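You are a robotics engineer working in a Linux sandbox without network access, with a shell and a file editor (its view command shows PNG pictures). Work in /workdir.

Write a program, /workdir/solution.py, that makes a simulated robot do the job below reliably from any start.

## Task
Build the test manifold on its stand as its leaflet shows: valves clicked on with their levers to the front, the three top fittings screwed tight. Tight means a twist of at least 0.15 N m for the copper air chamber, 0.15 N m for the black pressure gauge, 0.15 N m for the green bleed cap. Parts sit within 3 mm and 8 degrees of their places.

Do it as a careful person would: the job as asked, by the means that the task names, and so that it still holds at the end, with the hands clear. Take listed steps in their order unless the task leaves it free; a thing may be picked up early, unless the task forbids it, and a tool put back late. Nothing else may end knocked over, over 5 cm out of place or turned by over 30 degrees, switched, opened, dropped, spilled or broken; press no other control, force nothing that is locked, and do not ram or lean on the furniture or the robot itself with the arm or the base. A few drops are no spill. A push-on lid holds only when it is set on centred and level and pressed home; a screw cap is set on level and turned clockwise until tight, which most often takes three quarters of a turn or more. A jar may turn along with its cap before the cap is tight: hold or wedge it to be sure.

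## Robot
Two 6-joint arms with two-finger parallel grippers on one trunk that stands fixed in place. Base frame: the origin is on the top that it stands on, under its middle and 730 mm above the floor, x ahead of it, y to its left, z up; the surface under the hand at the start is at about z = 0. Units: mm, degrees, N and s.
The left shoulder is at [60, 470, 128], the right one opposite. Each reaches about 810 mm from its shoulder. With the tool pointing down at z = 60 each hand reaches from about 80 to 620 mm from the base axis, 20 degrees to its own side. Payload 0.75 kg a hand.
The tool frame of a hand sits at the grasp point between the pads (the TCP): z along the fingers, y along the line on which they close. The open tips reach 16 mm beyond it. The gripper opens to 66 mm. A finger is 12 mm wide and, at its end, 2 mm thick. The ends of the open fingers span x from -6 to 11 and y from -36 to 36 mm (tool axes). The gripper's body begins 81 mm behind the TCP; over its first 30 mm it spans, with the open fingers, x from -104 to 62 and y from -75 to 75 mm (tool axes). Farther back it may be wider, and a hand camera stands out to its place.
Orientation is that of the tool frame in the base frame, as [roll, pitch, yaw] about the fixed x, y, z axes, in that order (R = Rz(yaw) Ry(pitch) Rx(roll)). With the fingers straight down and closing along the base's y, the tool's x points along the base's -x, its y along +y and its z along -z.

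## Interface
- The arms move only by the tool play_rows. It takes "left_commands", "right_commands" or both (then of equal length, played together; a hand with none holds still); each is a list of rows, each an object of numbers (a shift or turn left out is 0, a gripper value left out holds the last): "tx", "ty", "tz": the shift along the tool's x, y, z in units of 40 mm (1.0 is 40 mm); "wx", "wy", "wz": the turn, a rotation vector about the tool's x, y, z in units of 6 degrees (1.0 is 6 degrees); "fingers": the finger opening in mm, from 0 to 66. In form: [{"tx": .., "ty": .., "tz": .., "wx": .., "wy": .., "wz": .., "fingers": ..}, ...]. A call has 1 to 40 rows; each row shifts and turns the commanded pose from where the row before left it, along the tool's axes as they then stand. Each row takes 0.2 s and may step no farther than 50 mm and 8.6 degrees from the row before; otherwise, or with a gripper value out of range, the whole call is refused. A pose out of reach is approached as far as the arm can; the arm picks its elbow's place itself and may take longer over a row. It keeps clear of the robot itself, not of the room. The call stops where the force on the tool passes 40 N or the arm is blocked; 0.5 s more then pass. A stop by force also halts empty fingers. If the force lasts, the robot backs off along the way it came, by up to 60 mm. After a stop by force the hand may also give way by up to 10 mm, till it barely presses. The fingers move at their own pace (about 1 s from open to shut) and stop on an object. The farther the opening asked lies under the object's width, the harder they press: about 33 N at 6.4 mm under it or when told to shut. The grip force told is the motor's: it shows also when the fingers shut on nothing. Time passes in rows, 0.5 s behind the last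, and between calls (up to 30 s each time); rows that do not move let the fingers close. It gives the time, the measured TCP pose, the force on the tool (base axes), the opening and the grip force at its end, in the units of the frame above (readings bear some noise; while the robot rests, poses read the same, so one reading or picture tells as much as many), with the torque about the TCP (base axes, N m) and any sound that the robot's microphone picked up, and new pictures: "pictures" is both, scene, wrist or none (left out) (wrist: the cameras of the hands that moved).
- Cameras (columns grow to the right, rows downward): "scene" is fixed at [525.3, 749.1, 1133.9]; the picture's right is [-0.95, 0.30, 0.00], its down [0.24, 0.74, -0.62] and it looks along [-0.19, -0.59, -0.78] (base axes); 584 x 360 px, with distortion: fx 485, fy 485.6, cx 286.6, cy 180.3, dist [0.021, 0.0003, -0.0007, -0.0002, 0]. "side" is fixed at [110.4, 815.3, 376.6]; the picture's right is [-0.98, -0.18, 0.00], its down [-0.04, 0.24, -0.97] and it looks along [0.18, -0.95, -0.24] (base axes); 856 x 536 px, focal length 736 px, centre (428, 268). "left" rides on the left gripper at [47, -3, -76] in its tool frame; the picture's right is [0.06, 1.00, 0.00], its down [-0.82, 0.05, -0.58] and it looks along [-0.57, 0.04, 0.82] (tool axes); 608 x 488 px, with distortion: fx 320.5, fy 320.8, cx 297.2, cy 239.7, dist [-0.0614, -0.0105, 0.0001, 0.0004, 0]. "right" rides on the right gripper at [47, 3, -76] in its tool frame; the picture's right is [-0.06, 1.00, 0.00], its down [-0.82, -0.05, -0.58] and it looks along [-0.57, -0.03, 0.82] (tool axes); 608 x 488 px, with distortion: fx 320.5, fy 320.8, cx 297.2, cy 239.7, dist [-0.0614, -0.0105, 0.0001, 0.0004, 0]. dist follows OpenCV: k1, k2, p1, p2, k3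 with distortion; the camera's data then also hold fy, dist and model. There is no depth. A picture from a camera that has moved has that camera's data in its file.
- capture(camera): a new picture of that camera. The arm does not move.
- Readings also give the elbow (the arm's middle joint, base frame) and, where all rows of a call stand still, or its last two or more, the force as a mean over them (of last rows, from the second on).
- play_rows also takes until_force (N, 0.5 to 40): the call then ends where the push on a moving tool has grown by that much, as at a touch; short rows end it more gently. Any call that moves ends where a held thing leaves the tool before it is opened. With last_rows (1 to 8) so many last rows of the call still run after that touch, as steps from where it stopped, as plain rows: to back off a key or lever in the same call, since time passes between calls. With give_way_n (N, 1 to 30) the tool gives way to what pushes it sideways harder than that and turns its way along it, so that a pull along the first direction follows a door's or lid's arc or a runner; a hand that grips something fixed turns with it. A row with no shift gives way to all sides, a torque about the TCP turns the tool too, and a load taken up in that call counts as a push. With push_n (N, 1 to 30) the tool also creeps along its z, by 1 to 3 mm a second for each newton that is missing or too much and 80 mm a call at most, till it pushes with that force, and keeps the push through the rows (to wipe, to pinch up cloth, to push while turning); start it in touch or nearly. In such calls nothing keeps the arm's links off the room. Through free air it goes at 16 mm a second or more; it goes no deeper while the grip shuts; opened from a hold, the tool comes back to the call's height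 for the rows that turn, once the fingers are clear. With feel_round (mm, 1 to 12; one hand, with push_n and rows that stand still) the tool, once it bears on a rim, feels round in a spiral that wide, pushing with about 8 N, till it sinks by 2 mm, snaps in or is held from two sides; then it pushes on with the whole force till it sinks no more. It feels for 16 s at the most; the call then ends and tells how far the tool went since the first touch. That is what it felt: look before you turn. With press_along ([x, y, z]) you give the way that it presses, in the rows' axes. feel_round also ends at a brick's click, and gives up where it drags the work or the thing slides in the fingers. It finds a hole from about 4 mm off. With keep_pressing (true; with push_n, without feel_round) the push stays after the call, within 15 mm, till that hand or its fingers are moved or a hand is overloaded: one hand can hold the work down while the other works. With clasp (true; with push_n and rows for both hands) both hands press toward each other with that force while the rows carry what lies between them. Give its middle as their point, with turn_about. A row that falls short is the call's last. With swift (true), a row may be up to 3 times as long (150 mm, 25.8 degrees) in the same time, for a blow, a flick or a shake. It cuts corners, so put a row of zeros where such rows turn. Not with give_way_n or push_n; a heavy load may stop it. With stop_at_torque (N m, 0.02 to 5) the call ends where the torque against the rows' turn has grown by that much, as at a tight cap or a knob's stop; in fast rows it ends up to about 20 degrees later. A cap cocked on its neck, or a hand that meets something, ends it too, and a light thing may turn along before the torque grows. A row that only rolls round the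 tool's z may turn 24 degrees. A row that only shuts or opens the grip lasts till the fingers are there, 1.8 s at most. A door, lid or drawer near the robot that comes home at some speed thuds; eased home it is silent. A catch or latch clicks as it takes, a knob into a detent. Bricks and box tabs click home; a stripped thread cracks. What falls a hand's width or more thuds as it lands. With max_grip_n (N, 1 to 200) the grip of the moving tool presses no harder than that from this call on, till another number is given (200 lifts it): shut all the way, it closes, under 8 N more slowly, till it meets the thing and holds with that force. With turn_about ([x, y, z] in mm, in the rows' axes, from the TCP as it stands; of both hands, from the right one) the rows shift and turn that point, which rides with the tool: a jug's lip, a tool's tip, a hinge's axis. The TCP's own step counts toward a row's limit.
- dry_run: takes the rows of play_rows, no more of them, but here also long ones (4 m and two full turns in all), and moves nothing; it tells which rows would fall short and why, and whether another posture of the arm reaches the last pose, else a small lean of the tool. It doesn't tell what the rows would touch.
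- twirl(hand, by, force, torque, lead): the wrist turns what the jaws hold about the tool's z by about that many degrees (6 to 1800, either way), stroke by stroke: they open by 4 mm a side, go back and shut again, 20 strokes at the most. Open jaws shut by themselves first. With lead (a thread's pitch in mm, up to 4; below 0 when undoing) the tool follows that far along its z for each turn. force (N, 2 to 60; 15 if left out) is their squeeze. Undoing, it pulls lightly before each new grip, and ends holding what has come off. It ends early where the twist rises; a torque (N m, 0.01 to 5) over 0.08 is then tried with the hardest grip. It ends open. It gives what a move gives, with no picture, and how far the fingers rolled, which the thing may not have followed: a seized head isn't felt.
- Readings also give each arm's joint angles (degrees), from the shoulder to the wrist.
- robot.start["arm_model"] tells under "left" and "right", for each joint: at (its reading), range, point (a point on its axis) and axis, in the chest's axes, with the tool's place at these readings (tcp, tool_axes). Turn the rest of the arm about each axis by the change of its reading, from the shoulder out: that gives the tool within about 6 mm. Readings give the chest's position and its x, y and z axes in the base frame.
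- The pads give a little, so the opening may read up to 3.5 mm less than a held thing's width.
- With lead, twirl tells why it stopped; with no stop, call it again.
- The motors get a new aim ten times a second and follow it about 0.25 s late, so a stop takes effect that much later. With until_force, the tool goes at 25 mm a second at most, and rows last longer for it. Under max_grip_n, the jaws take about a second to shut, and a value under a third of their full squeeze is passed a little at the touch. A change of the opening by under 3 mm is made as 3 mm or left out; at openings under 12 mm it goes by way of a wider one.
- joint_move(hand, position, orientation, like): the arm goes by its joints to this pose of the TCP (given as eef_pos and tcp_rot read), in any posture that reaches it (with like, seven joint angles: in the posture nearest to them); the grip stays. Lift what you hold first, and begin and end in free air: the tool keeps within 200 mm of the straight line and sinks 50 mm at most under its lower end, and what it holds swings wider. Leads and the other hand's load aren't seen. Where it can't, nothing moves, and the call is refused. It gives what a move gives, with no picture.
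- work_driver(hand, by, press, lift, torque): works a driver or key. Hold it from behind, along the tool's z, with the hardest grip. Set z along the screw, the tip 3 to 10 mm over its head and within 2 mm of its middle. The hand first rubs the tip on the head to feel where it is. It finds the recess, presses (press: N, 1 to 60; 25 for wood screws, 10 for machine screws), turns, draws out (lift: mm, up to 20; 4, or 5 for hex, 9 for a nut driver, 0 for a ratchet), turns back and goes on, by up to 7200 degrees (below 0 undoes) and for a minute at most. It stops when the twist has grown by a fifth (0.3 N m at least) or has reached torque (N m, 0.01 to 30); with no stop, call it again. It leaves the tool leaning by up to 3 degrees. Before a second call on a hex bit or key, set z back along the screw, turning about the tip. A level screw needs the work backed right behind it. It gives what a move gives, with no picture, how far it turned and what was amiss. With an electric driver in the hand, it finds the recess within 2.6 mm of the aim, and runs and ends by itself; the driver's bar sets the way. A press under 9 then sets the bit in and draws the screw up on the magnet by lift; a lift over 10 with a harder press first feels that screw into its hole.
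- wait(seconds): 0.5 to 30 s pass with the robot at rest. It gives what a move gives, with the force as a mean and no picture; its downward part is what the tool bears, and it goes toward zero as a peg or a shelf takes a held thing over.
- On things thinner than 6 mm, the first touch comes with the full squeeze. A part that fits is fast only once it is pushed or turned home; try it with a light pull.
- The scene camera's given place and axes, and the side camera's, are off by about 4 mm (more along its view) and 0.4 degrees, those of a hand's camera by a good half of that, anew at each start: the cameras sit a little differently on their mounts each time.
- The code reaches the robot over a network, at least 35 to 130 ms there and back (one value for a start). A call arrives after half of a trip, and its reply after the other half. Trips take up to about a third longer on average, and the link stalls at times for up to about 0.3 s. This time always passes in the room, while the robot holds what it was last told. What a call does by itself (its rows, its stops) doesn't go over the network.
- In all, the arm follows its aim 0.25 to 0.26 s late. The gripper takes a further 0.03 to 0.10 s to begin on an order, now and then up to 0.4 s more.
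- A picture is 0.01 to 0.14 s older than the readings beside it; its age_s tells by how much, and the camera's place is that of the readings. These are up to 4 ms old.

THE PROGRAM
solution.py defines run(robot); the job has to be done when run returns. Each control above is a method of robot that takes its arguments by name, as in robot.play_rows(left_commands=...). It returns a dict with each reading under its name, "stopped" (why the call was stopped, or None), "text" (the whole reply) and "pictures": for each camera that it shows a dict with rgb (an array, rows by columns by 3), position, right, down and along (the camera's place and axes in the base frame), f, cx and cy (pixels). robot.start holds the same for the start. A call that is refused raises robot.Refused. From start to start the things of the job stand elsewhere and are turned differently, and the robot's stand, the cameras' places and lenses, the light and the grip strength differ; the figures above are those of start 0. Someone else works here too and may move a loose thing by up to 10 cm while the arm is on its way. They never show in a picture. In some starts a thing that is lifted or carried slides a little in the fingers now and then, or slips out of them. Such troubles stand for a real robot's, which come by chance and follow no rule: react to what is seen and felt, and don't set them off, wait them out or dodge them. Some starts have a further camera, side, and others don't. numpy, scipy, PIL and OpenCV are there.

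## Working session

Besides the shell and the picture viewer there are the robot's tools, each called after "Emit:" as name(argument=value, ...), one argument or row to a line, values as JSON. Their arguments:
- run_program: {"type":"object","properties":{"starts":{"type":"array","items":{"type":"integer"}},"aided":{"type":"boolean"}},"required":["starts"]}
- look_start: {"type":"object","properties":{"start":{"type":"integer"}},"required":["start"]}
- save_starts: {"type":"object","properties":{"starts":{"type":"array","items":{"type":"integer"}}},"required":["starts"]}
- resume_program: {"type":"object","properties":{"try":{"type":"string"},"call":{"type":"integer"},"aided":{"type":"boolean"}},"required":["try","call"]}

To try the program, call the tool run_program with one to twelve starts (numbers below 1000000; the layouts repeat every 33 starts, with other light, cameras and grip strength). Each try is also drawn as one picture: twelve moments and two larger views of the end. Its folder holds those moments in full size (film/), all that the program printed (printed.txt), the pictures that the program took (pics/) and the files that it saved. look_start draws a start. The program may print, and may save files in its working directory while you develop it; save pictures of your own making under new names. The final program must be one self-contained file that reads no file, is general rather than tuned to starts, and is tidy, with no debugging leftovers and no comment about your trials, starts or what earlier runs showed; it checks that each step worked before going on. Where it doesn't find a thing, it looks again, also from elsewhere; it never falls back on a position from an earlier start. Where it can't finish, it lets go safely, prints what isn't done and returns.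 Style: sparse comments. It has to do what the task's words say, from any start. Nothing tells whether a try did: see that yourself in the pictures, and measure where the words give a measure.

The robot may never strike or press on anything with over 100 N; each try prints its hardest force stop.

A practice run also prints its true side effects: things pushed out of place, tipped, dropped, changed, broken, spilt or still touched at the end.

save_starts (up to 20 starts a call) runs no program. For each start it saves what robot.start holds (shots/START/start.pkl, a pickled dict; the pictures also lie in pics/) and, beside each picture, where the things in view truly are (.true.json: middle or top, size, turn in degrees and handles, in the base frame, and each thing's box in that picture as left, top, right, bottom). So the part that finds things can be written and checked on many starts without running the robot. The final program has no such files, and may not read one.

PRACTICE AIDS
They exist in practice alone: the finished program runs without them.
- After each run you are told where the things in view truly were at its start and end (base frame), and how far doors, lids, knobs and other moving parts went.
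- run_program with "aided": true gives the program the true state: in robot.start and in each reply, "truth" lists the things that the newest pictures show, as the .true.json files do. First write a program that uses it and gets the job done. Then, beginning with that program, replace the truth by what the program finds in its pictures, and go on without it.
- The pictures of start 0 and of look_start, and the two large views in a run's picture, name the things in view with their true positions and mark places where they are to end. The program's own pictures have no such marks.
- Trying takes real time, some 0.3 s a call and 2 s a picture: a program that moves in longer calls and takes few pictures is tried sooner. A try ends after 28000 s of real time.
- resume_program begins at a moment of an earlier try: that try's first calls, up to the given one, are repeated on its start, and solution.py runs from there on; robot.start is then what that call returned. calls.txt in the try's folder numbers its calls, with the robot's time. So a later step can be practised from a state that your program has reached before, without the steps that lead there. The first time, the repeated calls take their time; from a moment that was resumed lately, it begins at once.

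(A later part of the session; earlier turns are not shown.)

```bash
cd /workdir; ls; wc -l src/*.py; cat dev/mk.sh; cat src/h_world.py
```

```text
__pycache__
dev
pics
runs
shots
solution.py
src
src_bak5
src_bak6
src_bak7
start0
v
   163 src/a_geom.py
   167 src/b_shapes.py
    67 src/c_paint.py
   147 src/d_photo.py
   161 src/e_arm.py
   163 src/f_parts.py
   135 src/g_fit.py
   100 src/g_map.py
   328 src/h_world.py
   102 src/i_room.py
   283 src/j_plan.py
   270 src/k_hands.py
   220 src/l_build.py
   342 src/m_job.py
  2648 total
#!/bin/bash
cd /workdir; (echo "import os; os.environ['OMP_NUM_THREADS']=os.environ['OPENBLAS_NUM_THREADS']='1'"; cat src/[a-y]_*.py dev/harness.py ${1:+dev/$1.py}) > solution.py; python -m py_compile solution.py; python -m pyflakes solution.py 2>/dev/null | grep -v redefinition

# ---------------------------------------------------------------- what is known

ARM_DOUBT = np.r_[1.0, 0.3, 0.3, 3.0, 2.5, 3.0, 5, 5, 3, [0.7] * 3, [0.25] * 3]
WOBBLE = spread(0.45, 0.12)
MODEL_ERROR = spread(0.2, 0.3)
NUDGED = spread(6, 6, 2, 8, 8, 12)


def carry(R, origin, point):
    """Takes a twist about origin, in axes R, to the same about point in base axes."""
    return np.block([[R, np.radians(np.cross(R.T, point - origin)).T], [np.zeros((3, 3)), R]])


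class Thing:
    def __init__(self, name, kinds, slot):
        self.name, self.sort, self.slot = name, name.split()[0], slice(slot, slot + 6)
        self.free_kind = kinds[self.sort]
        self.round = self.sort in ('pipe', 'sleeve') + FITTINGS
        spins = turns(24) if self.round else (0, 180) if self.sort == 'header' else (0,)
        flips = (0, 180) if self.sort in ('pipe', 'sleeve') else (0,)
        self.symmetries = np.array([frame(rz(a) @ rx(b)) for a in spins for b in flips])
        self.local, self.holder, self.seated, self.fast = None, None, False, False
        self.grasp, self.gap, self.last_seen = None, 0.0, None

    @property
    def kind(self):
        return squeezed_sleeve(round(self.holder.gap)) if self.holder and self.sort == 'sleeve' else self.free_kind

    @property
    def pose(self):
        return self.local if self.holder is None else self.holder.pose @ self.local


class World:
    """A Kalman filter over both arms' errors and all things' poses, fed by the hand cameras."""

    def __init__(self, robot):
        self.robot, self.kinds = robot, make_kinds()
        self.arms = {side: Arm(robot, side) for side in SHOULDER}
        self.slots = {'left': 0, 'right': 21}
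        names = ['stand', 'pipe 1', 'pipe 2', 'pipe 3', 'header', 'red', 'yellow', 'blue',
                 'chamber', 'gauge', 'cap', 'sleeve 1', 'sleeve 2']
        self.things = {name: Thing(name, self.kinds, 42 + 6 * k) for k, name in enumerate(names)}
        self.stand = self.things['stand']
        self.cov = np.zeros((42 + 6 * len(names),) * 2)
        self.wood, self.last_q, self.boards, self.table = {}, {}, [], None
        self.left, self.right = self.arms['left'], self.arms['right']
        self.left.mate, self.right.mate = self.right, self.left
        for side, arm in self.arms.items():
            k = self.slots[side]
            self.cov[k:k + 15, k:k + 15] = np.diag(ARM_DOUBT ** 2)
            self.cov[k + 15:k + 21, k + 15:k + 21] = WOBBLE
            self.last_q[side] = arm.q
            self.find_mount(arm, robot.start['pictures'][side])
        self.put(self.stand, frame(None, (340, -145, 0)), spread(30, 45, 0.01, 0.01, 0.01, 2))

    def find_mount(self, arm, shot):
        """Where the camera sits on the hand, from the fingers' edges."""
        photo, shape = Photo(shot), Shape()
        self.wood[arm.side] = photo.wood
        photo.pose = inv(arm.pose) @ photo.told
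        for k in (1, -1):
            shift = k * arm.gap / 2 * EY - photo.pose[:3, 3]
            shape.block(FINGER * (1, k, 1) + shift, DARK).rod(3, 26, 15, HIDDEN, (20, 0, -53) + shift, k * EY)
            shape.block(corners((-25, 24), (3 * k, 26 * k), (-75, -46)) + shift, HIDDEN)
        T, shape = frame(None, photo.pose[:3, 3]), shape.done()
        fit = max((Fit(shape, [photo], shifted(T, d), T, spread(2.3, 0.25), (14, 14, 10, 8, 6, 4, 3, 3))
                   for d in [np.zeros(3), *4.5 * sphere_points(12)]), key=Fit.worth)
        trace('mount', arm.side, fit)
        arm.mount = T @ inv(fit.pose) @ photo.pose

    def known(self):
        return [thing for thing in self.things.values() if thing.local is not None]

    def lost(self):
        return [thing for thing in self.things.values() if thing.local is None]

    @property
    def obstacles(self):
        return FIXTURES if self.table is None else self.table.solids

    def lose(self, thing):
        thing.last_seen, thing.seated, thing.fast = thing.pose[:3, 3] * (1, 1, 0), False, False
        self.put(thing, None, spread(0))

    def put(self, thing, local, cov, holder=None, ties=None):
        """Gives a thing a new place; ties tell how that place moves with the other unknowns."""
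        thing.local, thing.holder = local, holder
        ties = np.zeros((6, len(self.cov))) if ties is None else ties
        shared = ties @ self.cov
        self.cov[thing.slot], self.cov[:, thing.slot] = shared, shared.T
        self.cov[thing.slot, thing.slot] = shared @ ties.T + cov

    def put_on(self, anchor, thing, pose, cov):
        ties = np.zeros((6, len(self.cov)))
        ties[:, anchor.slot] = carry(np.eye(3), anchor.pose[:3, 3], pose[:3, 3])
        self.put(thing, pose, cov, ties=ties)

    def put_down(self, thing, cov):
        self.put(thing, thing.pose, cov, ties=self.tool_rates(thing.holder, thing.holder.q, thing.pose[:3, 3]))

    def loosen(self, thing, cov):
        self.cov[thing.slot, thing.slot] += cov

    def tool_rates(self, arm, q, point):
        T, axes, points = chain(arm.side, q + arm.offsets)
        A, k = np.zeros((6, len(self.cov))), self.slots[arm.side]
        A[:, k:k + 6] = np.vstack([np.radians(np.cross(axes, point - points - arm.base)).T, axes.T])
        A[:3, k + 6:k + 9] = np.eye(3)
        A[:, k + 15:k + 21] = carry(np.eye(3), T[:3, 3], point)
        return A

    def rates(self, photo, thing):
        """How the thing's pose, seen from the photo's camera, moves with each unknown."""
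        arm, point = photo.arm, thing.pose[:3, 3]
        A, k = -self.tool_rates(arm, photo.q, point), self.slots[arm.side]
        A[:, k + 9:k + 15] = -carry(arm.pose_at(photo.q)[:3, :3], photo.pose[:3, 3], point)
        if thing.holder is None:
            A[:, thing.slot] = np.eye(6)
        else:
            A += self.tool_rates(thing.holder, thing.holder.q, point)
            A[:, thing.slot] = carry(thing.holder.pose[:3, :3], point, point)
        return A

    def correct(self, step):
        for side, arm in self.arms.items():
            d = step[self.slots[side]:]
            arm.offsets, arm.base, arm.wobble = arm.offsets + d[:6], arm.base + d[6:9], arm.wobble + d[15:21]
            arm.mount = moved(arm.mount, d[9:15])
        for thing in self.known():
            thing.local = moved(thing.local, step[thing.slot])

    def fade(self, arm, q):
        """The part of an arm's error that no model holds fades as the arm moves away."""
        keep = math.exp(-norm(q - self.last_q[arm.side]) / 25)
        s = slice(self.slots[arm.side] + 15, self.slots[arm.side] + 21)
        arm.wobble, self.last_q[arm.side] = arm.wobble * keep, q
        self.cov[s] *= keep
        self.cov[:, s] *= keep
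        self.cov[s, s] += (1 - keep ** 2) * WOBBLE

    def develop(self, arm, shot):
        photo = Photo(shot, level=self.wood[arm.side])
        other = arm.mate
        photo.arm, photo.q, photo.gap = arm, arm.q, arm.gap
        photo.beside = other.q, other.gap
        self.fade(other, other.q)
        self.recall(photo)
        for shape, T in photo.screens[:2]:
            photo.blank_out(shape, T, photo.map)
        photo.left = photo.map.copy()
        if not any(thing.holder is other for thing in self.known()):
            for shape, T in photo.screens[2:]:
                photo.blank_out(shape, T, photo.left)
        return photo

    def recall(self, photo):
        self.fade(photo.arm, photo.q)
        self.aim(photo)

    def aim(self, photo):
        """Sets the photo's camera, and the hands that hide things from it, by the present estimate."""
        own, far = photo.arm.pose_at(photo.q), photo.arm.mate.pose_at(photo.beside[0])
        photo.pose = own @ photo.arm.mount
        photo.screens = [(shape, T @ frame(None, k * gap / 2 * EY)) for T, gap in ((own, photo.gap), (far, photo.beside[1]))
                         for k, shape in FINGER_SCREENS.items()] + [(HAND_SCREEN, far)]

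    def around(self, thing, T):
        scene = [(t.kind.shape, t.pose) for t in self.known() if t is not thing] + self.boards
        return [(shape, U) for shape, U in scene if norm(U[:3, 3] - T[:3, 3]) < 150 + shape.radius]

    def in_view(self, photo, thing):
        """The share of a thing that a photo should show."""
        cloud = thing.kind.skin
        X = apply(inv(photo.pose) @ thing.pose, cloud[::1 + len(cloud) // 60])
        shown = (X[:, 2] > 25) & photo.within(photo.to_pixels(X))
        if shown.any():
            shown &= photo.cast(photo.screens + self.around(thing, thing.pose), unit(X))[0] > np.linalg.norm(X, axis=1) - 3
        return float(shown.mean())

    def measure(self, photo, thing, leeway=0 * EYE6):
        """Fits the thing in the photo, near to where it is expected."""
        A, kind, mean = self.rates(photo, thing), thing.kind, thing.pose
        cov = A @ self.cov @ A.T + A[:, thing.slot] @ leeway @ A[:, thing.slot].T + MODEL_ERROR
        doubt = math.sqrt(np.trace(cov[:3, :3]) + np.trace(cov[3:, 3:]) * (kind.shape.radius / 100) ** 2)
        pixels = doubt * photo.f[0] / max(norm(mean[:3, 3] - photo.pose[:3, 3]), 100)
        starts = [mean]
        if pixels > 7:
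            poses = moved(mean, draws(cov, 2000 if pixels > 30 else 400))
            near = np.linalg.inv(np.linalg.inv(cov) + np.linalg.inv(spread(8, 8)))
            starts = [polish(kind, [photo], poses[kind.evidence(photo, poses)[0].argmax()], near)[0], mean]
        reaches, others = (10, 7, 5, 4, 3, 3) if pixels > 3.5 else (5, 4, 3, 3), self.around(thing, mean)
        best = max((Fit(kind.shape, [photo], T, mean, cov, reaches, others) for T in starts), key=Fit.worth)
        axis = best.pose[:3, 2]
        steps = int(min(4, math.sqrt(axis @ cov[3:, 3:] @ axis) / 2.4)) * (thing.sort in VALVES)
        spun = [moved(best.pose, np.r_[0, 0, 0, 6 * k * axis]) for k in range(-steps, steps + 1) if k]
        return max([best] + [Fit(kind.shape, [photo], T, mean, cov, (7, 5, 4, 3), others) for T in spun], key=Fit.worth)

    def absorb(self, photo, thing, fit):
        blunt = np.linalg.inv(np.eye(6) + fit.info @ MODEL_ERROR)
        info, pull = blunt @ fit.info, blunt @ fit.pull
        camera, total = photo.pose, np.zeros(len(self.cov))
        for _ in range(3):
            back = camera @ inv(photo.pose)
            A = np.kron(np.eye(2), back[:3, :3]) @ self.rates(photo, thing)
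            gain = self.cov @ A.T @ np.linalg.inv(np.eye(6) + info @ A @ self.cov @ A.T)
            step = gain @ (pull - info @ (twist_from(fit.pose, back @ thing.pose) - A @ total))
            self.correct(step - total)
            self.aim(photo)
            total = step
        self.cov -= gain @ info @ A @ self.cov
        self.cov = (self.cov + self.cov.T) / 2

    def observe(self, photo, thing, leeways=()):
        """Takes in what the photo shows of the thing; False if it is not there, None if out of sight."""
        if self.in_view(photo, thing) < 0.2:
            return None
        fit, taken = self.measure(photo, thing), 0 * EYE6
        for leeway in leeways:
            if fit.share < 0.8 or fit.surprise > 3:
                wider = self.measure(photo, thing, leeway)
                if wider.worth() > 1.25 * fit.worth() + 2 or (fit.surprise > 4 and wider.worth() > 0.9 * fit.worth()):
                    fit, taken = wider, leeway
        trace('observe', thing.name + '*' * bool(taken.any()), fit)
        if fit.points < 12:
            return None
        if fit.share < (0.38 if thing.sort == 'sleeve' else 0.45) or fit.surprise > 6:
            return False
        self.loosen(thing, taken)
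        self.absorb(photo, thing, fit)
        return True

    def observe_built(self, photo, but=None):
        for thing in self.known():
            if thing is not but and (thing is self.stand or thing.seated):
                self.observe(photo, thing)

    def check_loose(self, photo):
        """Gives up the places of loose parts that the photo shows to be gone."""
        for thing in self.known():
            near = norm(thing.pose[:3, 3] - photo.pose[:3, 3]) < 380
            if near and thing is not self.stand and thing.holder is None and not thing.seated:
                score, seen = thing.kind.evidence(photo, thing.pose[None])
                if score[0] < 0.3 * seen[0] and self.in_view(photo, thing) > 0.7 \
                        and self.observe(photo, thing, [NUDGED]) is False:
                    trace('gone', thing.name)
                    self.lose(thing)

    def calibrate(self, photos):
        """Fixes the stand and each arm's errors, beginning with the clearest picture."""
        for arm in self.right, self.left:
            def clearness(photo):
                self.recall(photo)
                return self.measure(photo, self.stand).worth() if self.in_view(photo, self.stand) > 0.6 else 0

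            for photo in sorted((photo for photo in photos if photo.arm is arm), key=clearness, reverse=True):
                self.recall(photo)
                self.observe(photo, self.stand)

    def refine(self, photos, things):
        for photo in photos:
            self.recall(photo)
            for thing in things:
                self.observe(photo, thing)

    def judge(self, thing, photos, T):
        kind = thing.kind
        views = sorted(photos, key=lambda photo: -kind.evidence(photo, T[None])[1][0])[:4]
        fit = Fit(kind.shape, views, T, T, spread(6, 15), (7, 5, 4, 3, 3), self.around(thing, T))
        score, seen = evidence(kind, photos, fit.pose[None])[:, 0]
        fit.paint, fit.merit = score / max(seen, 1), score * fit.share ** 0.5
        trace('find', thing.name, fit)
        return fit

    def find(self, thing, photos, cells):
        """Searches the photos for a thing whose place is not known."""
        kind, fits = thing.kind, []
        for part, count in ((cells & ~self.table.on_stand, 4), (cells & self.table.on_stand, 2)):
            fits += [self.judge(thing, photos, T) for T, _ in candidates(kind, photos, ground_of(part), 2 * count)[:count]]
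        if not fits:
            return False
        twins = max(fits, key=lambda fit: fit.merit).pose @ kind.twins[1:]
        for k in np.argsort(-evidence(kind, photos, twins)[0])[:3 if len(twins) > 8 else 1]:
            fits.append(self.judge(thing, photos, polish(kind, photos, twins[k], spread(2, 6), (1, 0.5))[0]))
        best = max(fits, key=lambda fit: fit.merit * (fit.paint > 0.4 and fit.share > 0.5))
        trace('best', thing.name, best)
        if best.paint <= 0.4 or best.share <= 0.5:
            return False
        self.put(thing, best.pose, 4 * np.linalg.inv(best.info + np.linalg.inv(spread(3, 8))) + spread(1.5, 2))
        return True

    def chart(self, photos):
        """Maps the table, and finds the boards and the pipes in their cups."""
        for photo in photos:
            self.recall(photo)
        self.table = Table(photos, self.stand)
        pipes = [thing for thing in self.lost() if thing.sort == 'pipe']
        for board in BOARDS:
            T = find_board(photos, *board)
            if T is not None:
                self.boards.append((board_shape(*board[1:]), T))
                for pipe, (x, y) in zip(pipes, board[3]):
                    if self.judge(pipe, photos, T @ frame(None, (x, y, 62))).paint > 0.3:
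                        self.put(pipe, T @ frame(None, (x, y, 62)), spread(2, 2, 0.4, 1, 1, 1))

    def find_lost(self, photos):
        """Searches the photos for all that has no known place."""
        lost = self.lost()
        for photo in photos:
            self.recall(photo)
        for thing in self.known():
            self.explain(thing, photos)
        cells = ndimage.binary_dilation(carve(photos)[0][..., :4].any(2), np.ones((3, 3))) & self.table.open
        for thing in lost:
            if self.find(thing, photos, cells):
                self.explain(thing, photos)
        self.table.account_for([(thing.kind.shape, thing.pose) for thing in self.known()])
        self.refine(photos, [thing for thing in lost if thing.local is not None])

    def explain(self, thing, photos):
        if thing is not self.stand:
            for photo in photos:
                photo.blank_out(thing.kind.shape, thing.pose, photo.left)


def trace(*a):
    pass
```

```bash
cd /workdir; cat src/k_hands.py
```

```text
# ---------------------------------------------------------------- handling

PARK = {'left': frame(rz(-30) @ DOWN, (230, 340, 270)), 'right': frame(rz(30) @ DOWN, (230, -400, 270))}
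SIGHT = unit(vec(-1, 0, 1))
SEARCH_SPOTS = corners((160, 330, 490), (-460, -280, -100, 80, 240), (0,))
FOAM_GRIP = 4


def play_in_fingers(local, axis, amount):
    """How a held part may have slid, swung and rolled."""
    A, along, across = carry(np.eye(3), PAD, local[:3, 3]), local[:3, :3] @ axis, min(amount, 2.5)
    slide, roll = np.r_[amount * along, 0, 0, 0], np.r_[0, 0, 0, 3 * amount * along]
    swings = spread(across, 0.1 * amount, across, 0.4 * amount, 2.5 * amount, 0.4 * amount)
    return A @ (swings + np.outer(slide, slide) + np.outer(roll, roll)) @ A.T


class Hands:
    """Moves, looks, grasps and handovers, each of them checked."""

    def __init__(self, world):
        self.world, self.tried = world, []

    def load(self, arm):
        return next((thing for thing in self.world.known() if thing.holder is arm), None)

    def check(self, arm):
        thing, stopped = self.load(arm), arm.stopped
        if thing is not None and (stopped or arm.gap < thing.gap - 4):
            arm.wait_for_fingers()
            thing.gap = arm.gap
            if arm.gap < 9:
                self.world.lose(thing)
                raise Trouble(f'the {thing.name} slipped out')
        if stopped:
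            raise Trouble(f'the {arm.side} arm was stopped: {stopped}')

    def go(self, arm, q, fingers=None):
        if q is None:
            raise Trouble('out of reach')
        stops = [q] if np.abs(q - arm.q).max() < 1 else Room(self.world, arm).route(q, max(arm.gap, fingers or 0))
        if stops is None:
            raise Trouble('no free way')
        arm.play([stop for stop in stops for _ in range(3)][:-2], fingers=fingers, step=45 if self.load(arm) is None else 30)
        self.check(arm)

    def park(self, arm):
        if apart(arm.pose, PARK[arm.side])[0] > 25:
            self.go(arm, arm.joints_for(PARK[arm.side]))

    def slide(self, arm, T, step=15):
        path = arm.line(arm.pose, T)
        if path is None:
            raise Trouble('out of reach')
        arm.play(path[1:], step=step)
        self.check(arm)

    def settle(self, arm, T, tolerance, step=10):
        """Slides to a pose and corrects what is left; raises if something is in the way."""
        run_up = between(T, arm.pose, 7 / max(apart(arm.pose, T)[0], 7))
        self.slide(arm, T, step)
        for _ in range(3):
            path = [arm.joints_for(U) for U in (run_up, run_up, T)]
            if max(apart(arm.pose, T)) < tolerance or apart(arm.pose, T)[0] > 9 or any(q is None for q in path):
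                break
            arm.play(path, step=8)
            self.check(arm)
        if apart(arm.pose, T)[0] > 4:
            raise Trouble(f'the {arm.side} hand met something')

    def retreat(self, arm, way, far):
        """Slides along a direction, as far as the arm's reach allows."""
        for share in (1, 0.7, 0.45, 0.25):
            T = shifted(arm.pose, share * far * way)
            if arm.line(arm.pose, T, 1) is not None:
                return self.slide(arm, T, 10)

    def withdraw(self, arm):
        """Brings a hand out of a tight place after a step has failed."""
        arm.ease()
        if self.load(arm) is not None and self.load(arm).fast:
            self.world.put_down(self.load(arm), spread(2, 3))
        if self.load(arm) is None and arm.grip > 1.5 and arm.gap > 5:
            arm.fingers(max(arm.gap + 2 * SPARE, 40 if arm.gap > 20 else 0))
        for _ in range(3):
            if Room(self.world, arm).gaps([arm.q], arm.gap)[0] > 12:
                break
            if self.load(arm) is None:
                return self.retreat(arm, -arm.pose[:3, 2], BACK)
            self.retreat(arm, EZ, 35)

    # looking

    def snap(self, arm):
        reply = arm.send([arm.aim], picture=True)
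        return self.world.develop(arm, reply['pictures'][arm.side])

    def view(self, point, sights, far=230, slope=65):
        return self.snap(self.vantage(point, sights, far, slope))

    def vantage(self, point, sights, far, slope, more_solids=()):
        """Aims a free hand's camera at a point, from a side that is not yet among the sights; gives the arm."""
        options = []
        for arm in self.world.arms.values():
            for yaw, tip, more in itertools.product(turns(12), (-40, -20, 0, 20, 35), (0, 60, 140)):
                R = rz(yaw) @ ry(tip) @ DOWN
                sight = R @ SIGHT
                T = frame(R, point - (far + more) * sight - R @ arm.mount[:3, 3])
                q = None if self.load(arm) is not None or T[2, 3] < 135 else arm.joints_for(T, 6)
                if q is not None:
                    cost = strain_of(q) + np.abs(q - arm.q).sum() / 500 + more / 130 + abs(45 + tip - slope) / 50
                    cost += RNG.uniform(0, 0.2) + 2 * sum(max(0, 1 - angle(sight, old) / 55) for old in sights)
                    options.append((cost, arm, q, sight, far + more))
        for _, arm, q, sight, reach in sorted(options, key=lambda option: option[0])[:80]:
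            parked = arm_solids(arm.mate, arm.mate.joints_for(PARK[arm.mate.side]), 66)
            room = Room(self.world, arm, [self.load(arm.mate)], parked if self.load(arm.mate) is None else None)
            room.solids += more_solids
            if room.gaps([q], 66)[0] > 25 and clearance(room.solids, point - np.outer(np.arange(70, reach, 15), sight)) > 12:
                if self.load(arm.mate) is None:
                    self.park(arm.mate)
                self.go(arm, q, 66)
                sights.append(sight)
                return arm
        raise Trouble('no place to look from')

    def sight(self, photo, thing):
        """Measures a loose part, along with what is built."""
        self.world.observe_built(photo, thing)
        seen = self.world.observe(photo, thing, [NUDGED])
        trace('photo', photo, 'sight')
        return seen

    def confirm(self, thing, slope=65):
        """Looks at a part from other sides; gives up its place if it is not there."""
        sights = []
        if not any(self.sight(self.view(thing.pose[:3, 3], sights, 190, slope), thing) for _ in range(2)):
            self.world.lose(thing)
            raise Trouble(f'the {thing.name} is not where it was')

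    def search(self, thing, patience=99):
        """Looks for what is lost, beginning where this part was last seen."""
        world, spots = self.world, list(SEARCH_SPOTS)
        if thing.last_seen is None:
            spots = [spot for spot in world.table.unexplained() if spot[1] < 320] + spots
        else:
            spots = [thing.last_seen] + sorted(spots, key=lambda spot: norm(spot - thing.last_seen))
        for spot in spots[:patience]:
            photos, sights = [], []
            with contextlib.suppress(Trouble):
                for _ in range(3 if spot is spots[0] else 2):
                    photos.append(self.view(spot + 20 * EZ, sights, 280))
                    world.observe(photos[-1], world.stand)
                    world.check_loose(photos[-1])
            if photos:
                world.find_lost(photos)
                for photo in photos:
                    trace('photo', photo, 'search')
            if thing.local is not None:
                return

    def see_load(self, thing, photo, slight=0.6):
        """Measures how a held part sits in the fingers."""
        slightly, *widely = (play_in_fingers(thing.local, thing.grasp.axis, amount) for amount in (slight, 4, 12))
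        self.world.loosen(thing, slightly)
        seen = self.world.observe(photo, thing, widely)
        trace('photo', photo, 'load')
        return seen

    # grasping

    def take_hold(self, arm, thing, grasp):
        foam = thing.sort == 'sleeve'
        arm.fingers(0, max_grip_n=FOAM_GRIP if foam else 200)
        arm.wait_for_fingers()
        trace('grip', thing.name, grasp.width, arm.gap, arm.grip)
        if not grasp.width - (14 if foam else 7) < arm.gap < grasp.width + 5:
            if arm.gap < 9 and thing.holder is None and not thing.fast:
                self.world.lose(thing)
            raise Trouble(f'the {thing.name} was missed')
        local = inv(arm.pose) @ thing.pose
        middle = apply(local, apply(grasp.pose, PAD))
        axis, across = local[:3, :3] @ grasp.axis, local[:3, :3] @ grasp.pose[:3, 1]
        turn = swing(across, EY) if grasp.flat else swing(axis, axis * (1, 0, 1))
        local = shifted(turned(local, turn, middle), -middle[1] * EY)
        if thing.round:
            local[:3, 0], local[:3, 1] = np.cross(EY, local[:3, 2]), EY
        self.world.put(thing, local, play_in_fingers(local, grasp.axis, 1.4) + spread(0.4, 1), arm)
        thing.grasp, thing.gap, thing.seated = grasp, arm.gap, False

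    def take(self, arm, thing, grasp, opening, still_free=lambda: True):
        """Closes a hand on a part that rests somewhere."""
        world = self.world
        for again in (False, True):
            self.park(arm.mate)
            T = thing.pose @ grasp.pose
            far = next((far for far in (BACK, 45) if arm.joints_for(backed(T, far), 1) is not None), 35)
            self.go(arm, arm.joints_for(backed(T, far)), opening)
            photo, lost = self.snap(arm), len(world.lost())
            world.loosen(thing, spread(0.5, 1))
            if self.sight(photo, thing) or again:
                break
            self.confirm(thing)
        world.check_loose(photo)
        if len(world.lost()) > lost or not still_free():
            raise Trouble('things have moved')
        T = thing.pose @ grasp.pose
        self.tried.append((arm, thing, grasp))
        self.settle(arm, backed(T, 30), 2.0, 15)
        self.settle(arm, T, 1.2)
        self.take_hold(arm, thing, grasp)

    def hand_over(self, giver, thing, grasp, meeting):
        taker, hold = giver.mate, thing.local
        self.tried.append((taker, thing, grasp))
        self.park(taker)
        self.go(giver, giver.joints_for(meeting @ inv(thing.local)))
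        self.see_load(thing, self.snap(giver))
        self.go(taker, taker.joints_for(backed(thing.pose @ grasp.pose, BACK)), grasp.opening)
        seen = self.see_load(thing, self.snap(taker))
        if apart(hold, thing.local)[0] > 5 or apart(hold, thing.local)[1] > 12:
            raise Trouble(f'the {thing.name} has slid in the fingers')
        self.settle(taker, backed(thing.pose @ grasp.pose, 32), 2.0, 15)
        if not self.see_load(thing, self.snap(taker)) and not seen:
            raise Trouble(f'the {thing.name} is not seen in the hand')
        self.settle(taker, backed(thing.pose @ grasp.pose, 28), 2.0)
        self.settle(taker, thing.pose @ grasp.pose, 1.2, 8)
        opening = thing.grasp.opening
        self.take_hold(taker, thing, grasp)
        giver.fingers(opening)
        self.retreat(giver, -giver.pose[:3, 2], BACK)
        self.check(taker)
        self.see_load(thing, self.snap(giver))
        self.see_load(thing, self.snap(taker))

    def planner(self, goal):
        return Planner(self.world, goal, self.tried)

    def fetch(self, planner):
        """Gets a part into a hand that can set it in; gives the goal's variant for that."""
        thing = planner.thing
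        if thing.holder is None:
            cost, arm, grasp, opening = planner.pick
            trace('pick', thing.name, cost, arm and arm.side, grasp and grasp.key)
            if arm is None:
                raise Cramped(f'there is no way to take the {thing.name}')
            self.take(arm, thing, grasp, opening, lambda: planner.reach_in(arm, grasp)[1] is not None)
            self.retreat(arm, EZ, LIFT)
        self.see_load(thing, self.snap(thing.holder))
        for passes in (2, 2, 1, 0):
            arm, hold = thing.holder, Grasp(inv(thing.local), thing.grasp.width)
            cost, grasp, meeting = planner.onward(arm, hold, passes)
            trace('onward', cost, grasp and grasp.key, hold.pose[:3, 3], hold.pose[:3, 2])
            if cost == np.inf:
                break
            if grasp is None:
                return planner.seat(arm, hold)[1]
            self.hand_over(arm, thing, grasp, meeting)
        raise Cramped(f'there is no way to bring the {thing.name}')

    def take_in_place(self, goal):
        """Takes hold of a part in its seat, a clicked valve by its lever; gives its variant."""
        thing, planner = goal.thing, self.planner(goal)
        planner.grasps = [grasp for grasp in planner.grasps if grasp.flat == (goal.clicks and thing.fast)]
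        arm = min(planner.rooms, key=lambda arm: planner.best_final(arm)[0])
        grasp = planner.best_final(arm)[1]
        if grasp is None:
            raise Trouble(f'there is no way to take the {thing.name}')
        thing.local = thing.local @ inv(goal.nearest()) @ planner.seat(arm, grasp)[1]
        self.take(arm, thing, grasp, grasp.opening)
        return goal.nearest()
```

```bash
cd /workdir; cat src/m_job.py
```

```text
# ---------------------------------------------------------------- the job

# each hand's tool places for the first look round: x, y, z, yaw and tilt
SURVEY = {
    'right': [(310, -145, 260, 0, 0), (350, -250, 240, -60, 15), (150, -250, 240, 30, 15), (200, -100, 240, 120, 15),
              (330, -250, 230, 90, 0), (250, -350, 240, 150, 15), (350, -450, 240, 90, 15), (450, -450, 240, 60, 15),
              (250, -350, 240, 30, 15), (300, -400, 260, 0, 0)],
    'left': [(280, 0, 240, -75, -15), (250, 50, 240, 0, 15), (150, 150, 240, 0, 15), (300, 250, 240, -90, 15),
             (350, 200, 240, -150, 15), (380, 50, 230, -120, -15), (450, 350, 240, -60, 15), (330, 250, 260, 0, 0)],
}
# each step: the sort of part, its place along the stand and its height
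STEPS = [('red', PITCH, 65), ('yellow', 0, 65), ('blue', -PITCH, 65),
         ('pipe', PITCH, 130), ('pipe', 0, 130), ('pipe', -PITCH, 130),
         ('sleeve', PITCH, 127), ('sleeve', -PITCH, 127), ('header', 0, 192),
         ('cap', -PITCH, 226.3), ('gauge', 0, 231.3), ('chamber', PITCH, 250.8)]
# each sort: how deep it goes onto its seat, the lean of the tool that it bears, and the most that it is pushed with
SEATS = {'pipe': (20, 34, 8), 'sleeve': (80, 62, 4), 'header': (20, 28, 12),
         **dict.fromkeys(VALVES, (18.8, 28, 32)), **dict.fromkeys(FITTINGS, (11.7, 24, 4))}
# how far each sort may stray in its seat: along and about x, y and z
PLAY = {'pipe': (0.9, 0.9, 0.3, 0.8, 0.8, 0.6), 'sleeve': (1.3, 1.3, 0.5, 0.8, 0.8, 0.6), 'header': (1.8, 1.8, 0.3, 0.3, 0.8, 1.2),
        **dict.fromkeys(VALVES, (0.4, 0.4, 0.3, 0.4, 0.4, 2.0)), **dict.fromkeys(FITTINGS, (0.3, 0.3, 0.8, 0.3, 0.3, 0.6))}
HEADER, TOP = STEPS[8], STEPS[9:]
TRIES = 8


def place_of(step):
    sort, y, z = step
    return frame(rz(180 if sort in VALVES else 90), (0, y, z))


class Job:
    def __init__(self, robot):
        self.world = World(robot)
        self.hands, self.placed, self.rounds = Hands(self.world), {}, collections.Counter()
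        self.mishaps = Trouble, robot.Refused, np.linalg.LinAlgError

    def attempt(self, action, *args):
        """Does one piece of work, with new tries after a mishap."""
        for _ in range(TRIES):
            try:
                return action(*args)
            except self.mishaps as mishap:
                last = mishap
                trace('TROUBLE', repr(mishap))
                self.recover()
        raise Trouble(str(last))

    def recover(self):
        for arm in sorted(self.world.arms.values(), key=lambda arm: self.hands.load(arm) is not None):
            with contextlib.suppress(*self.mishaps):
                self.hands.withdraw(arm)

    def survey(self):
        world, photos = self.world, []
        for side, stops in SURVEY.items():
            arm = world.arms[side]
            for x, y, z, yaw, tilt in stops:
                with contextlib.suppress(Trouble):
                    self.hands.go(arm, arm.joints_for(frame(rz(yaw) @ ry(tilt) @ DOWN, (x, y, z))), 66)
                    photos.append(self.hands.snap(arm))
        world.calibrate(photos)
        world.chart(photos)
        world.find_lost(photos)
        trace('survey', photos)

    def goal(self, step, thing):
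        entry, lean, _ = SEATS[thing.sort]
        if thing.sort in FITTINGS and HEADER in self.placed:
            return Goal(thing, self.placed[HEADER], inv(place_of(HEADER)) @ place_of(step), thing.symmetries, entry, lean)
        return Goal(thing, self.world.stand, place_of(step), thing.symmetries, entry, lean)

    def ghosts(self, steps):
        """The parts of these steps, as they will stand."""
        return [(self.world.kinds[step[0]].shape, self.world.stand.pose @ place_of(step)) for step in steps]

    def loose(self):
        return [thing for thing in self.world.known() if thing is not self.world.stand and not thing.seated]

    def distance(self, thing, steps):
        return clearance(self.ghosts(steps), apply(thing.pose, thing.kind.skin), limit=200.0)

    def free_spot(self, thing):
        """A goal on the bare table, well away from everything."""
        world, kind = self.world, thing.free_kind
        steady = kind.rests[(kind.rests[:, 2, 3] < 40)]
        ways = (steady[:, None] @ thing.symmetries).reshape(-1, 4, 4)
        rest = ways[(ways[:, 2, :3] @ thing.pose[2, :3] - ways[:, 2, 3] / 100).argmax()]
        inside = ndimage.distance_transform_edt(world.table.sure) * CELL > kind.shape.radius + 25
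        spots = GRID[::3, ::3][inside[::3, ::3]]
        poses = np.array([frame(rz(yaw), spot) for spot in spots for yaw in turns(4, 180)])
        X = apply(rest, kind.skin[::1 + len(kind.skin) // 40]) @ poses[:, :3, :3].transpose(0, 2, 1) + poses[:, None, :3, 3]
        places = poses[:, :3, 3]
        score = clearance(Room(world, world.right, [thing], []).solids, X, limit=55.0)
        score += 0.4 * clearance(self.ghosts(STEPS), X, limit=130.0) - 0.02 * np.linalg.norm(places - thing.pose[:3, 3], axis=1)
        score -= np.interp(places[:, 0], (0, 160, 330, 600), (70, 0, 0, 14))
        for side in ['right'] + ['left'] * int(norm(thing.pose[:2, 3] - SHOULDER['right'][:2]) > 580):
            score -= np.maximum(np.abs(np.linalg.norm((places - SHOULDER[side])[:, :2], axis=1) - 370) - 170, 0)
        spot = shifted(poses[(score + RNG.uniform(0, 4, len(score))).argmax()], rest[2, 3] * EZ)
        variants = np.concatenate([frame(rz(yaw) @ rest[:3, :3]) @ thing.symmetries for yaw in (0, 180)])
        trace('spot', thing.name, spot[:3, 3], score.max())
        return Goal(thing, world.stand, inv(world.stand.pose) @ spot, variants)

    def put_aside(self, thing, goal=None):
        self.locate([thing])
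        goal = goal or self.free_spot(thing)
        seating = Seating(self.hands, goal, self.hands.fetch(self.hands.planner(goal)))
        seating.hover()
        seating.look()
        seating.lower(0)
        if not self.hands.sight(seating.release(), thing):
            self.hands.confirm(thing)

    def make_room(self):
        """Moves the parts that are in the manifold's way, or that it would fence in."""
        for thing in sorted(self.loose(), key=lambda thing: -thing.pose[2, 3]):
            if thing.local is None or thing.sort in VALVES or self.distance(thing, STEPS) > 190:
                continue
            k = max(k for k, step in enumerate(STEPS) if step[0] == thing.sort)
            costs = (Planner(self.world, self.goal(STEPS[k], thing), more=self.ghosts(STEPS[:n])).pick[0] for n in (k, 0))
            if self.distance(thing, STEPS) < 12 or next(costs) > min(next(costs) + 0.9, 9):
                with contextlib.suppress(Trouble):
                    self.attempt(self.put_aside, thing)

    def locate(self, things):
        """Searches till one of these parts has a known place; other lost ones are sought only near by."""
        for thing in self.world.lost():
            if thing.local is None and thing.last_seen is not None:
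                self.hands.search(thing, 1)
        if all(thing.local is None for thing in things):
            self.hands.search(things[0])
        if all(thing.local is None for thing in things):
            raise Trouble(f'no {things[0].sort} is to be found')

    def choose(self, step):
        things = [thing for thing in self.world.things.values() if thing.sort == step[0] and not thing.seated]
        self.locate(things)
        for thing in self.loose():
            if thing.holder is not None and thing not in things:
                self.put_aside(thing)
        known = [thing for thing in things if thing.local is not None]
        chosen = min(known, key=lambda thing: (thing.holder is None, self.distance(thing, [step])))
        for thing in self.loose():
            if thing is not chosen and self.distance(thing, [step]) < 8:
                self.put_aside(thing)
        return chosen

    def in_place(self, step, thing, lenient=False):
        goal, lenient = self.goal(step, thing), lenient or self.rounds[step] > 3 or step in TOP
        beside, above, turn = goal.error()
        trace('error', goal.thing.name, beside, above, turn)
        return beside < 3.5 + 2 * lenient and abs(above) < 4.5 and turn < (7.5 if lenient else 4.5 if goal.clicks else 6)

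    def assume(self, step):
        """Takes a part to be in its place, give or take its play."""
        goal = self.goal(step, self.placed[step])
        self.world.put_on(goal.anchor, goal.thing, goal.pose, spread(*PLAY[step[0]]))
        goal.thing.seated = True

    def inspect(self, step, thing, photo):
        """Sees that a part is where it belongs."""
        if not (self.hands.sight(photo, thing) and self.in_place(step, thing)):
            self.hands.confirm(thing, 25)
            if not self.in_place(step, thing):
                raise Trouble(f'the {thing.name} is not in its place')
        self.placed[step] = thing
        self.assume(step)

    def prepare(self, goal):
        """A planner for the goal. Where the way is hard, the part or a neighbour is first moved if that helps."""
        thing, planner = goal.thing, self.hands.planner(goal)
        if thing.holder is not None or planner.pick[0] < (4.2 if thing.sort in FITTINGS else 3.2):
            return planner
        options = [(planner.pick[0], None)]
        for other in self.loose():
            if norm(other.pose[:3, 3] - thing.pose[:3, 3]) < 55 + other.kind.shape.radius and other.sort != 'pipe':
                spot, lying = self.free_spot(other), other.local
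                cost = 1 + (other is not thing) + self.hands.planner(spot).pick[0]
                if cost + 0.5 < planner.pick[0]:
                    other.local = spot.pose @ spot.variants[0]
                    options.append((cost + self.hands.planner(goal).pick[0], spot))
                    other.local = lying
        spot = min(options, key=lambda option: option[0])[1]
        if spot is None:
            return planner
        self.put_aside(spot.thing, spot)
        return self.hands.planner(goal)

    def set_on(self, goal):
        """Fetches a part and starts it on its seat."""
        thing = goal.thing
        thing.fast = False
        try:
            seating = Seating(self.hands, goal, self.hands.fetch(self.prepare(goal)))
        except Cramped:
            if thing.holder is not None:
                self.put_aside(thing)
            raise
        seating.hover()
        trace('checkpoint', 'hover')
        seating.enter()
        return seating

    def install(self, step):
        hands, thing = self.hands, self.choose(step)
        goal = self.goal(step, thing)
        beside, above, turn = goal.error()
        begun = thing.holder is None and beside < (8 if thing.fast else 5.5) and -6 < above < goal.entry - 3 and turn < 30
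        if begun and (thing.fast or not (goal.clicks or goal.threaded)) and self.in_place(step, thing):
            return self.inspect(step, thing, hands.view(thing.pose[:3, 3], [], 190, 25))
        self.rounds[step] += begun
        for arm in self.world.arms.values():
            arm.sounds = ''
        seating = Seating(hands, goal, hands.take_in_place(goal)) if begun else self.set_on(goal)
        seating.lower(4 if thing.fast else SEATS[thing.sort][2], -9 if goal.clicks else -4)
        if goal.clicks:
            thing.fast = thing.fast or 'snap' in seating.arm.sounds or self.rounds[step] > 1
        if goal.threaded and not thing.fast:
            if seating.rise < THREAD / 5 and not begun:
                seating.lift(HOVER)
                return self.find_thread(thing)
            thing.fast = Screwing(seating, 3).run()
            self.assume_top()
        photo = seating.release()
        if thing.fast or not (goal.clicks or goal.threaded):
            return self.inspect(step, thing, photo)
        hands.sight(photo, thing)
        if goal.threaded:
            return self.find_thread(thing)
        raise Trouble(f'the {thing.name} has not clicked')

    def find_thread(self, thing):
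        """A fitting takes only on its own nipple, so the header has to be turned unless another has taken."""
        trace('no thread', thing.name)
        if any(step in self.placed for step in TOP):
            return self.put_aside(thing)
        header = self.placed.pop(HEADER)
        header.local, header.symmetries, header.seated = header.local @ frame(rz(180)), header.symmetries[:1], False

    def assume_top(self):
        for step in STEPS[3:]:
            if step in self.placed:
                self.assume(step)

    def review(self):
        """Looks over what is built, and takes back the steps that have come undone."""
        world, sights = self.world, []
        middle = apply(world.stand.pose, (0, 0, 0.6 * max(step[2] for step in self.placed)))
        photos = [self.hands.view(middle, sights, 250, slope) for slope in (20, 20, 55)[:2 + (HEADER in self.placed)]]
        self.assume_top()
        seen = {step: [] for step in STEPS if step in self.placed}
        for photo in photos:
            world.recall(photo)
            world.observe(photo, world.stand)
            for step in seen:
                seen[step].append(world.observe(photo, self.placed[step], [NUDGED]))
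            trace('photo', photo, 'review')
        trace('truth')
        for step in seen:
            thing = self.placed[step]
            if (False in seen[step] and True not in seen[step]) or not self.in_place(step, thing, True):
                thing.seated = False
                del self.placed[step]
                with contextlib.suppress(Trouble):
                    self.inspect(step, thing, self.hands.view(thing.pose[:3, 3], [], 190, 20))

    def offset(self, step):
        return norm((self.placed[step].pose - self.world.stand.pose @ place_of(step))[:2, 3])

    def centre(self):
        """Lifts the header a little by a fitting and sets it down again where it belongs."""
        step = max(TOP, key=lambda step: self.offset(step) + 0.8 * (step[1] == 0))
        thing = self.placed[step]
        goal = Goal(thing, self.world.stand, place_of(step), thing.symmetries, 0, 24)
        try:
            seating = Seating(self.hands, goal, self.hands.take_in_place(goal))
            goal.place = shifted(goal.place, seating.rise * EZ)
            seating.lift(7)
            seating.peck()
            seating.release()
        except self.mishaps:
            self.recover()
        self.assume_top()

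    def left_to_do(self):
        steps = [step for step in STEPS if step not in self.placed]
        valves = [self.world.things[step[0]] for step in steps if step[0] in VALVES]
        first = [thing.sort for thing in valves if thing.local is not None and self.distance(thing, STEPS) < 40]
        return sorted(steps, key=lambda step: step[0] not in first)

    def build(self):
        self.make_room()
        failures = 0
        for _ in range(5 * len(STEPS)):
            if not self.left_to_do():
                break
            step = self.left_to_do()[0]
            try:
                self.install(step)
                self.hands.tried.clear()
                failures = 0
                trace('checkpoint', 'step%d' % len(self.placed))
            except self.mishaps as mishap:
                trace('TROUBLE', repr(mishap))
                failures += 1
                if failures > 2 * TRIES:
                    raise
                self.recover()
            if failures % 4 == 3:
                self.empty_hands()
            if (failures % 4 == 3 and self.placed) or (step in self.placed and len(self.placed) >= 8):
                with contextlib.suppress(Trouble):
                    self.attempt(self.review)
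        for k in range(5):
            if self.left_to_do() or max(map(self.offset, TOP)) < 1.7 + 0.2 * k:
                break
            self.centre()
            self.attempt(self.review)

    def empty_hands(self):
        for thing in self.loose():
            if thing.holder is not None:
                with contextlib.suppress(Trouble):
                    self.attempt(self.put_aside, thing)

    def leave(self):
        self.empty_hands()
        for arm in self.world.arms.values():
            with contextlib.suppress(Trouble):
                self.attempt(self.hands.park, arm)


def run(robot):
    job = Job(robot)
    try:
        job.survey()
        job.build()
    except job.mishaps as mishap:
        print('Stopped:', mishap)
    job.leave()
    for sort, y, _ in job.left_to_do():
        print(f'Not done: {sort} at {y:.0f} mm along the stand')
```

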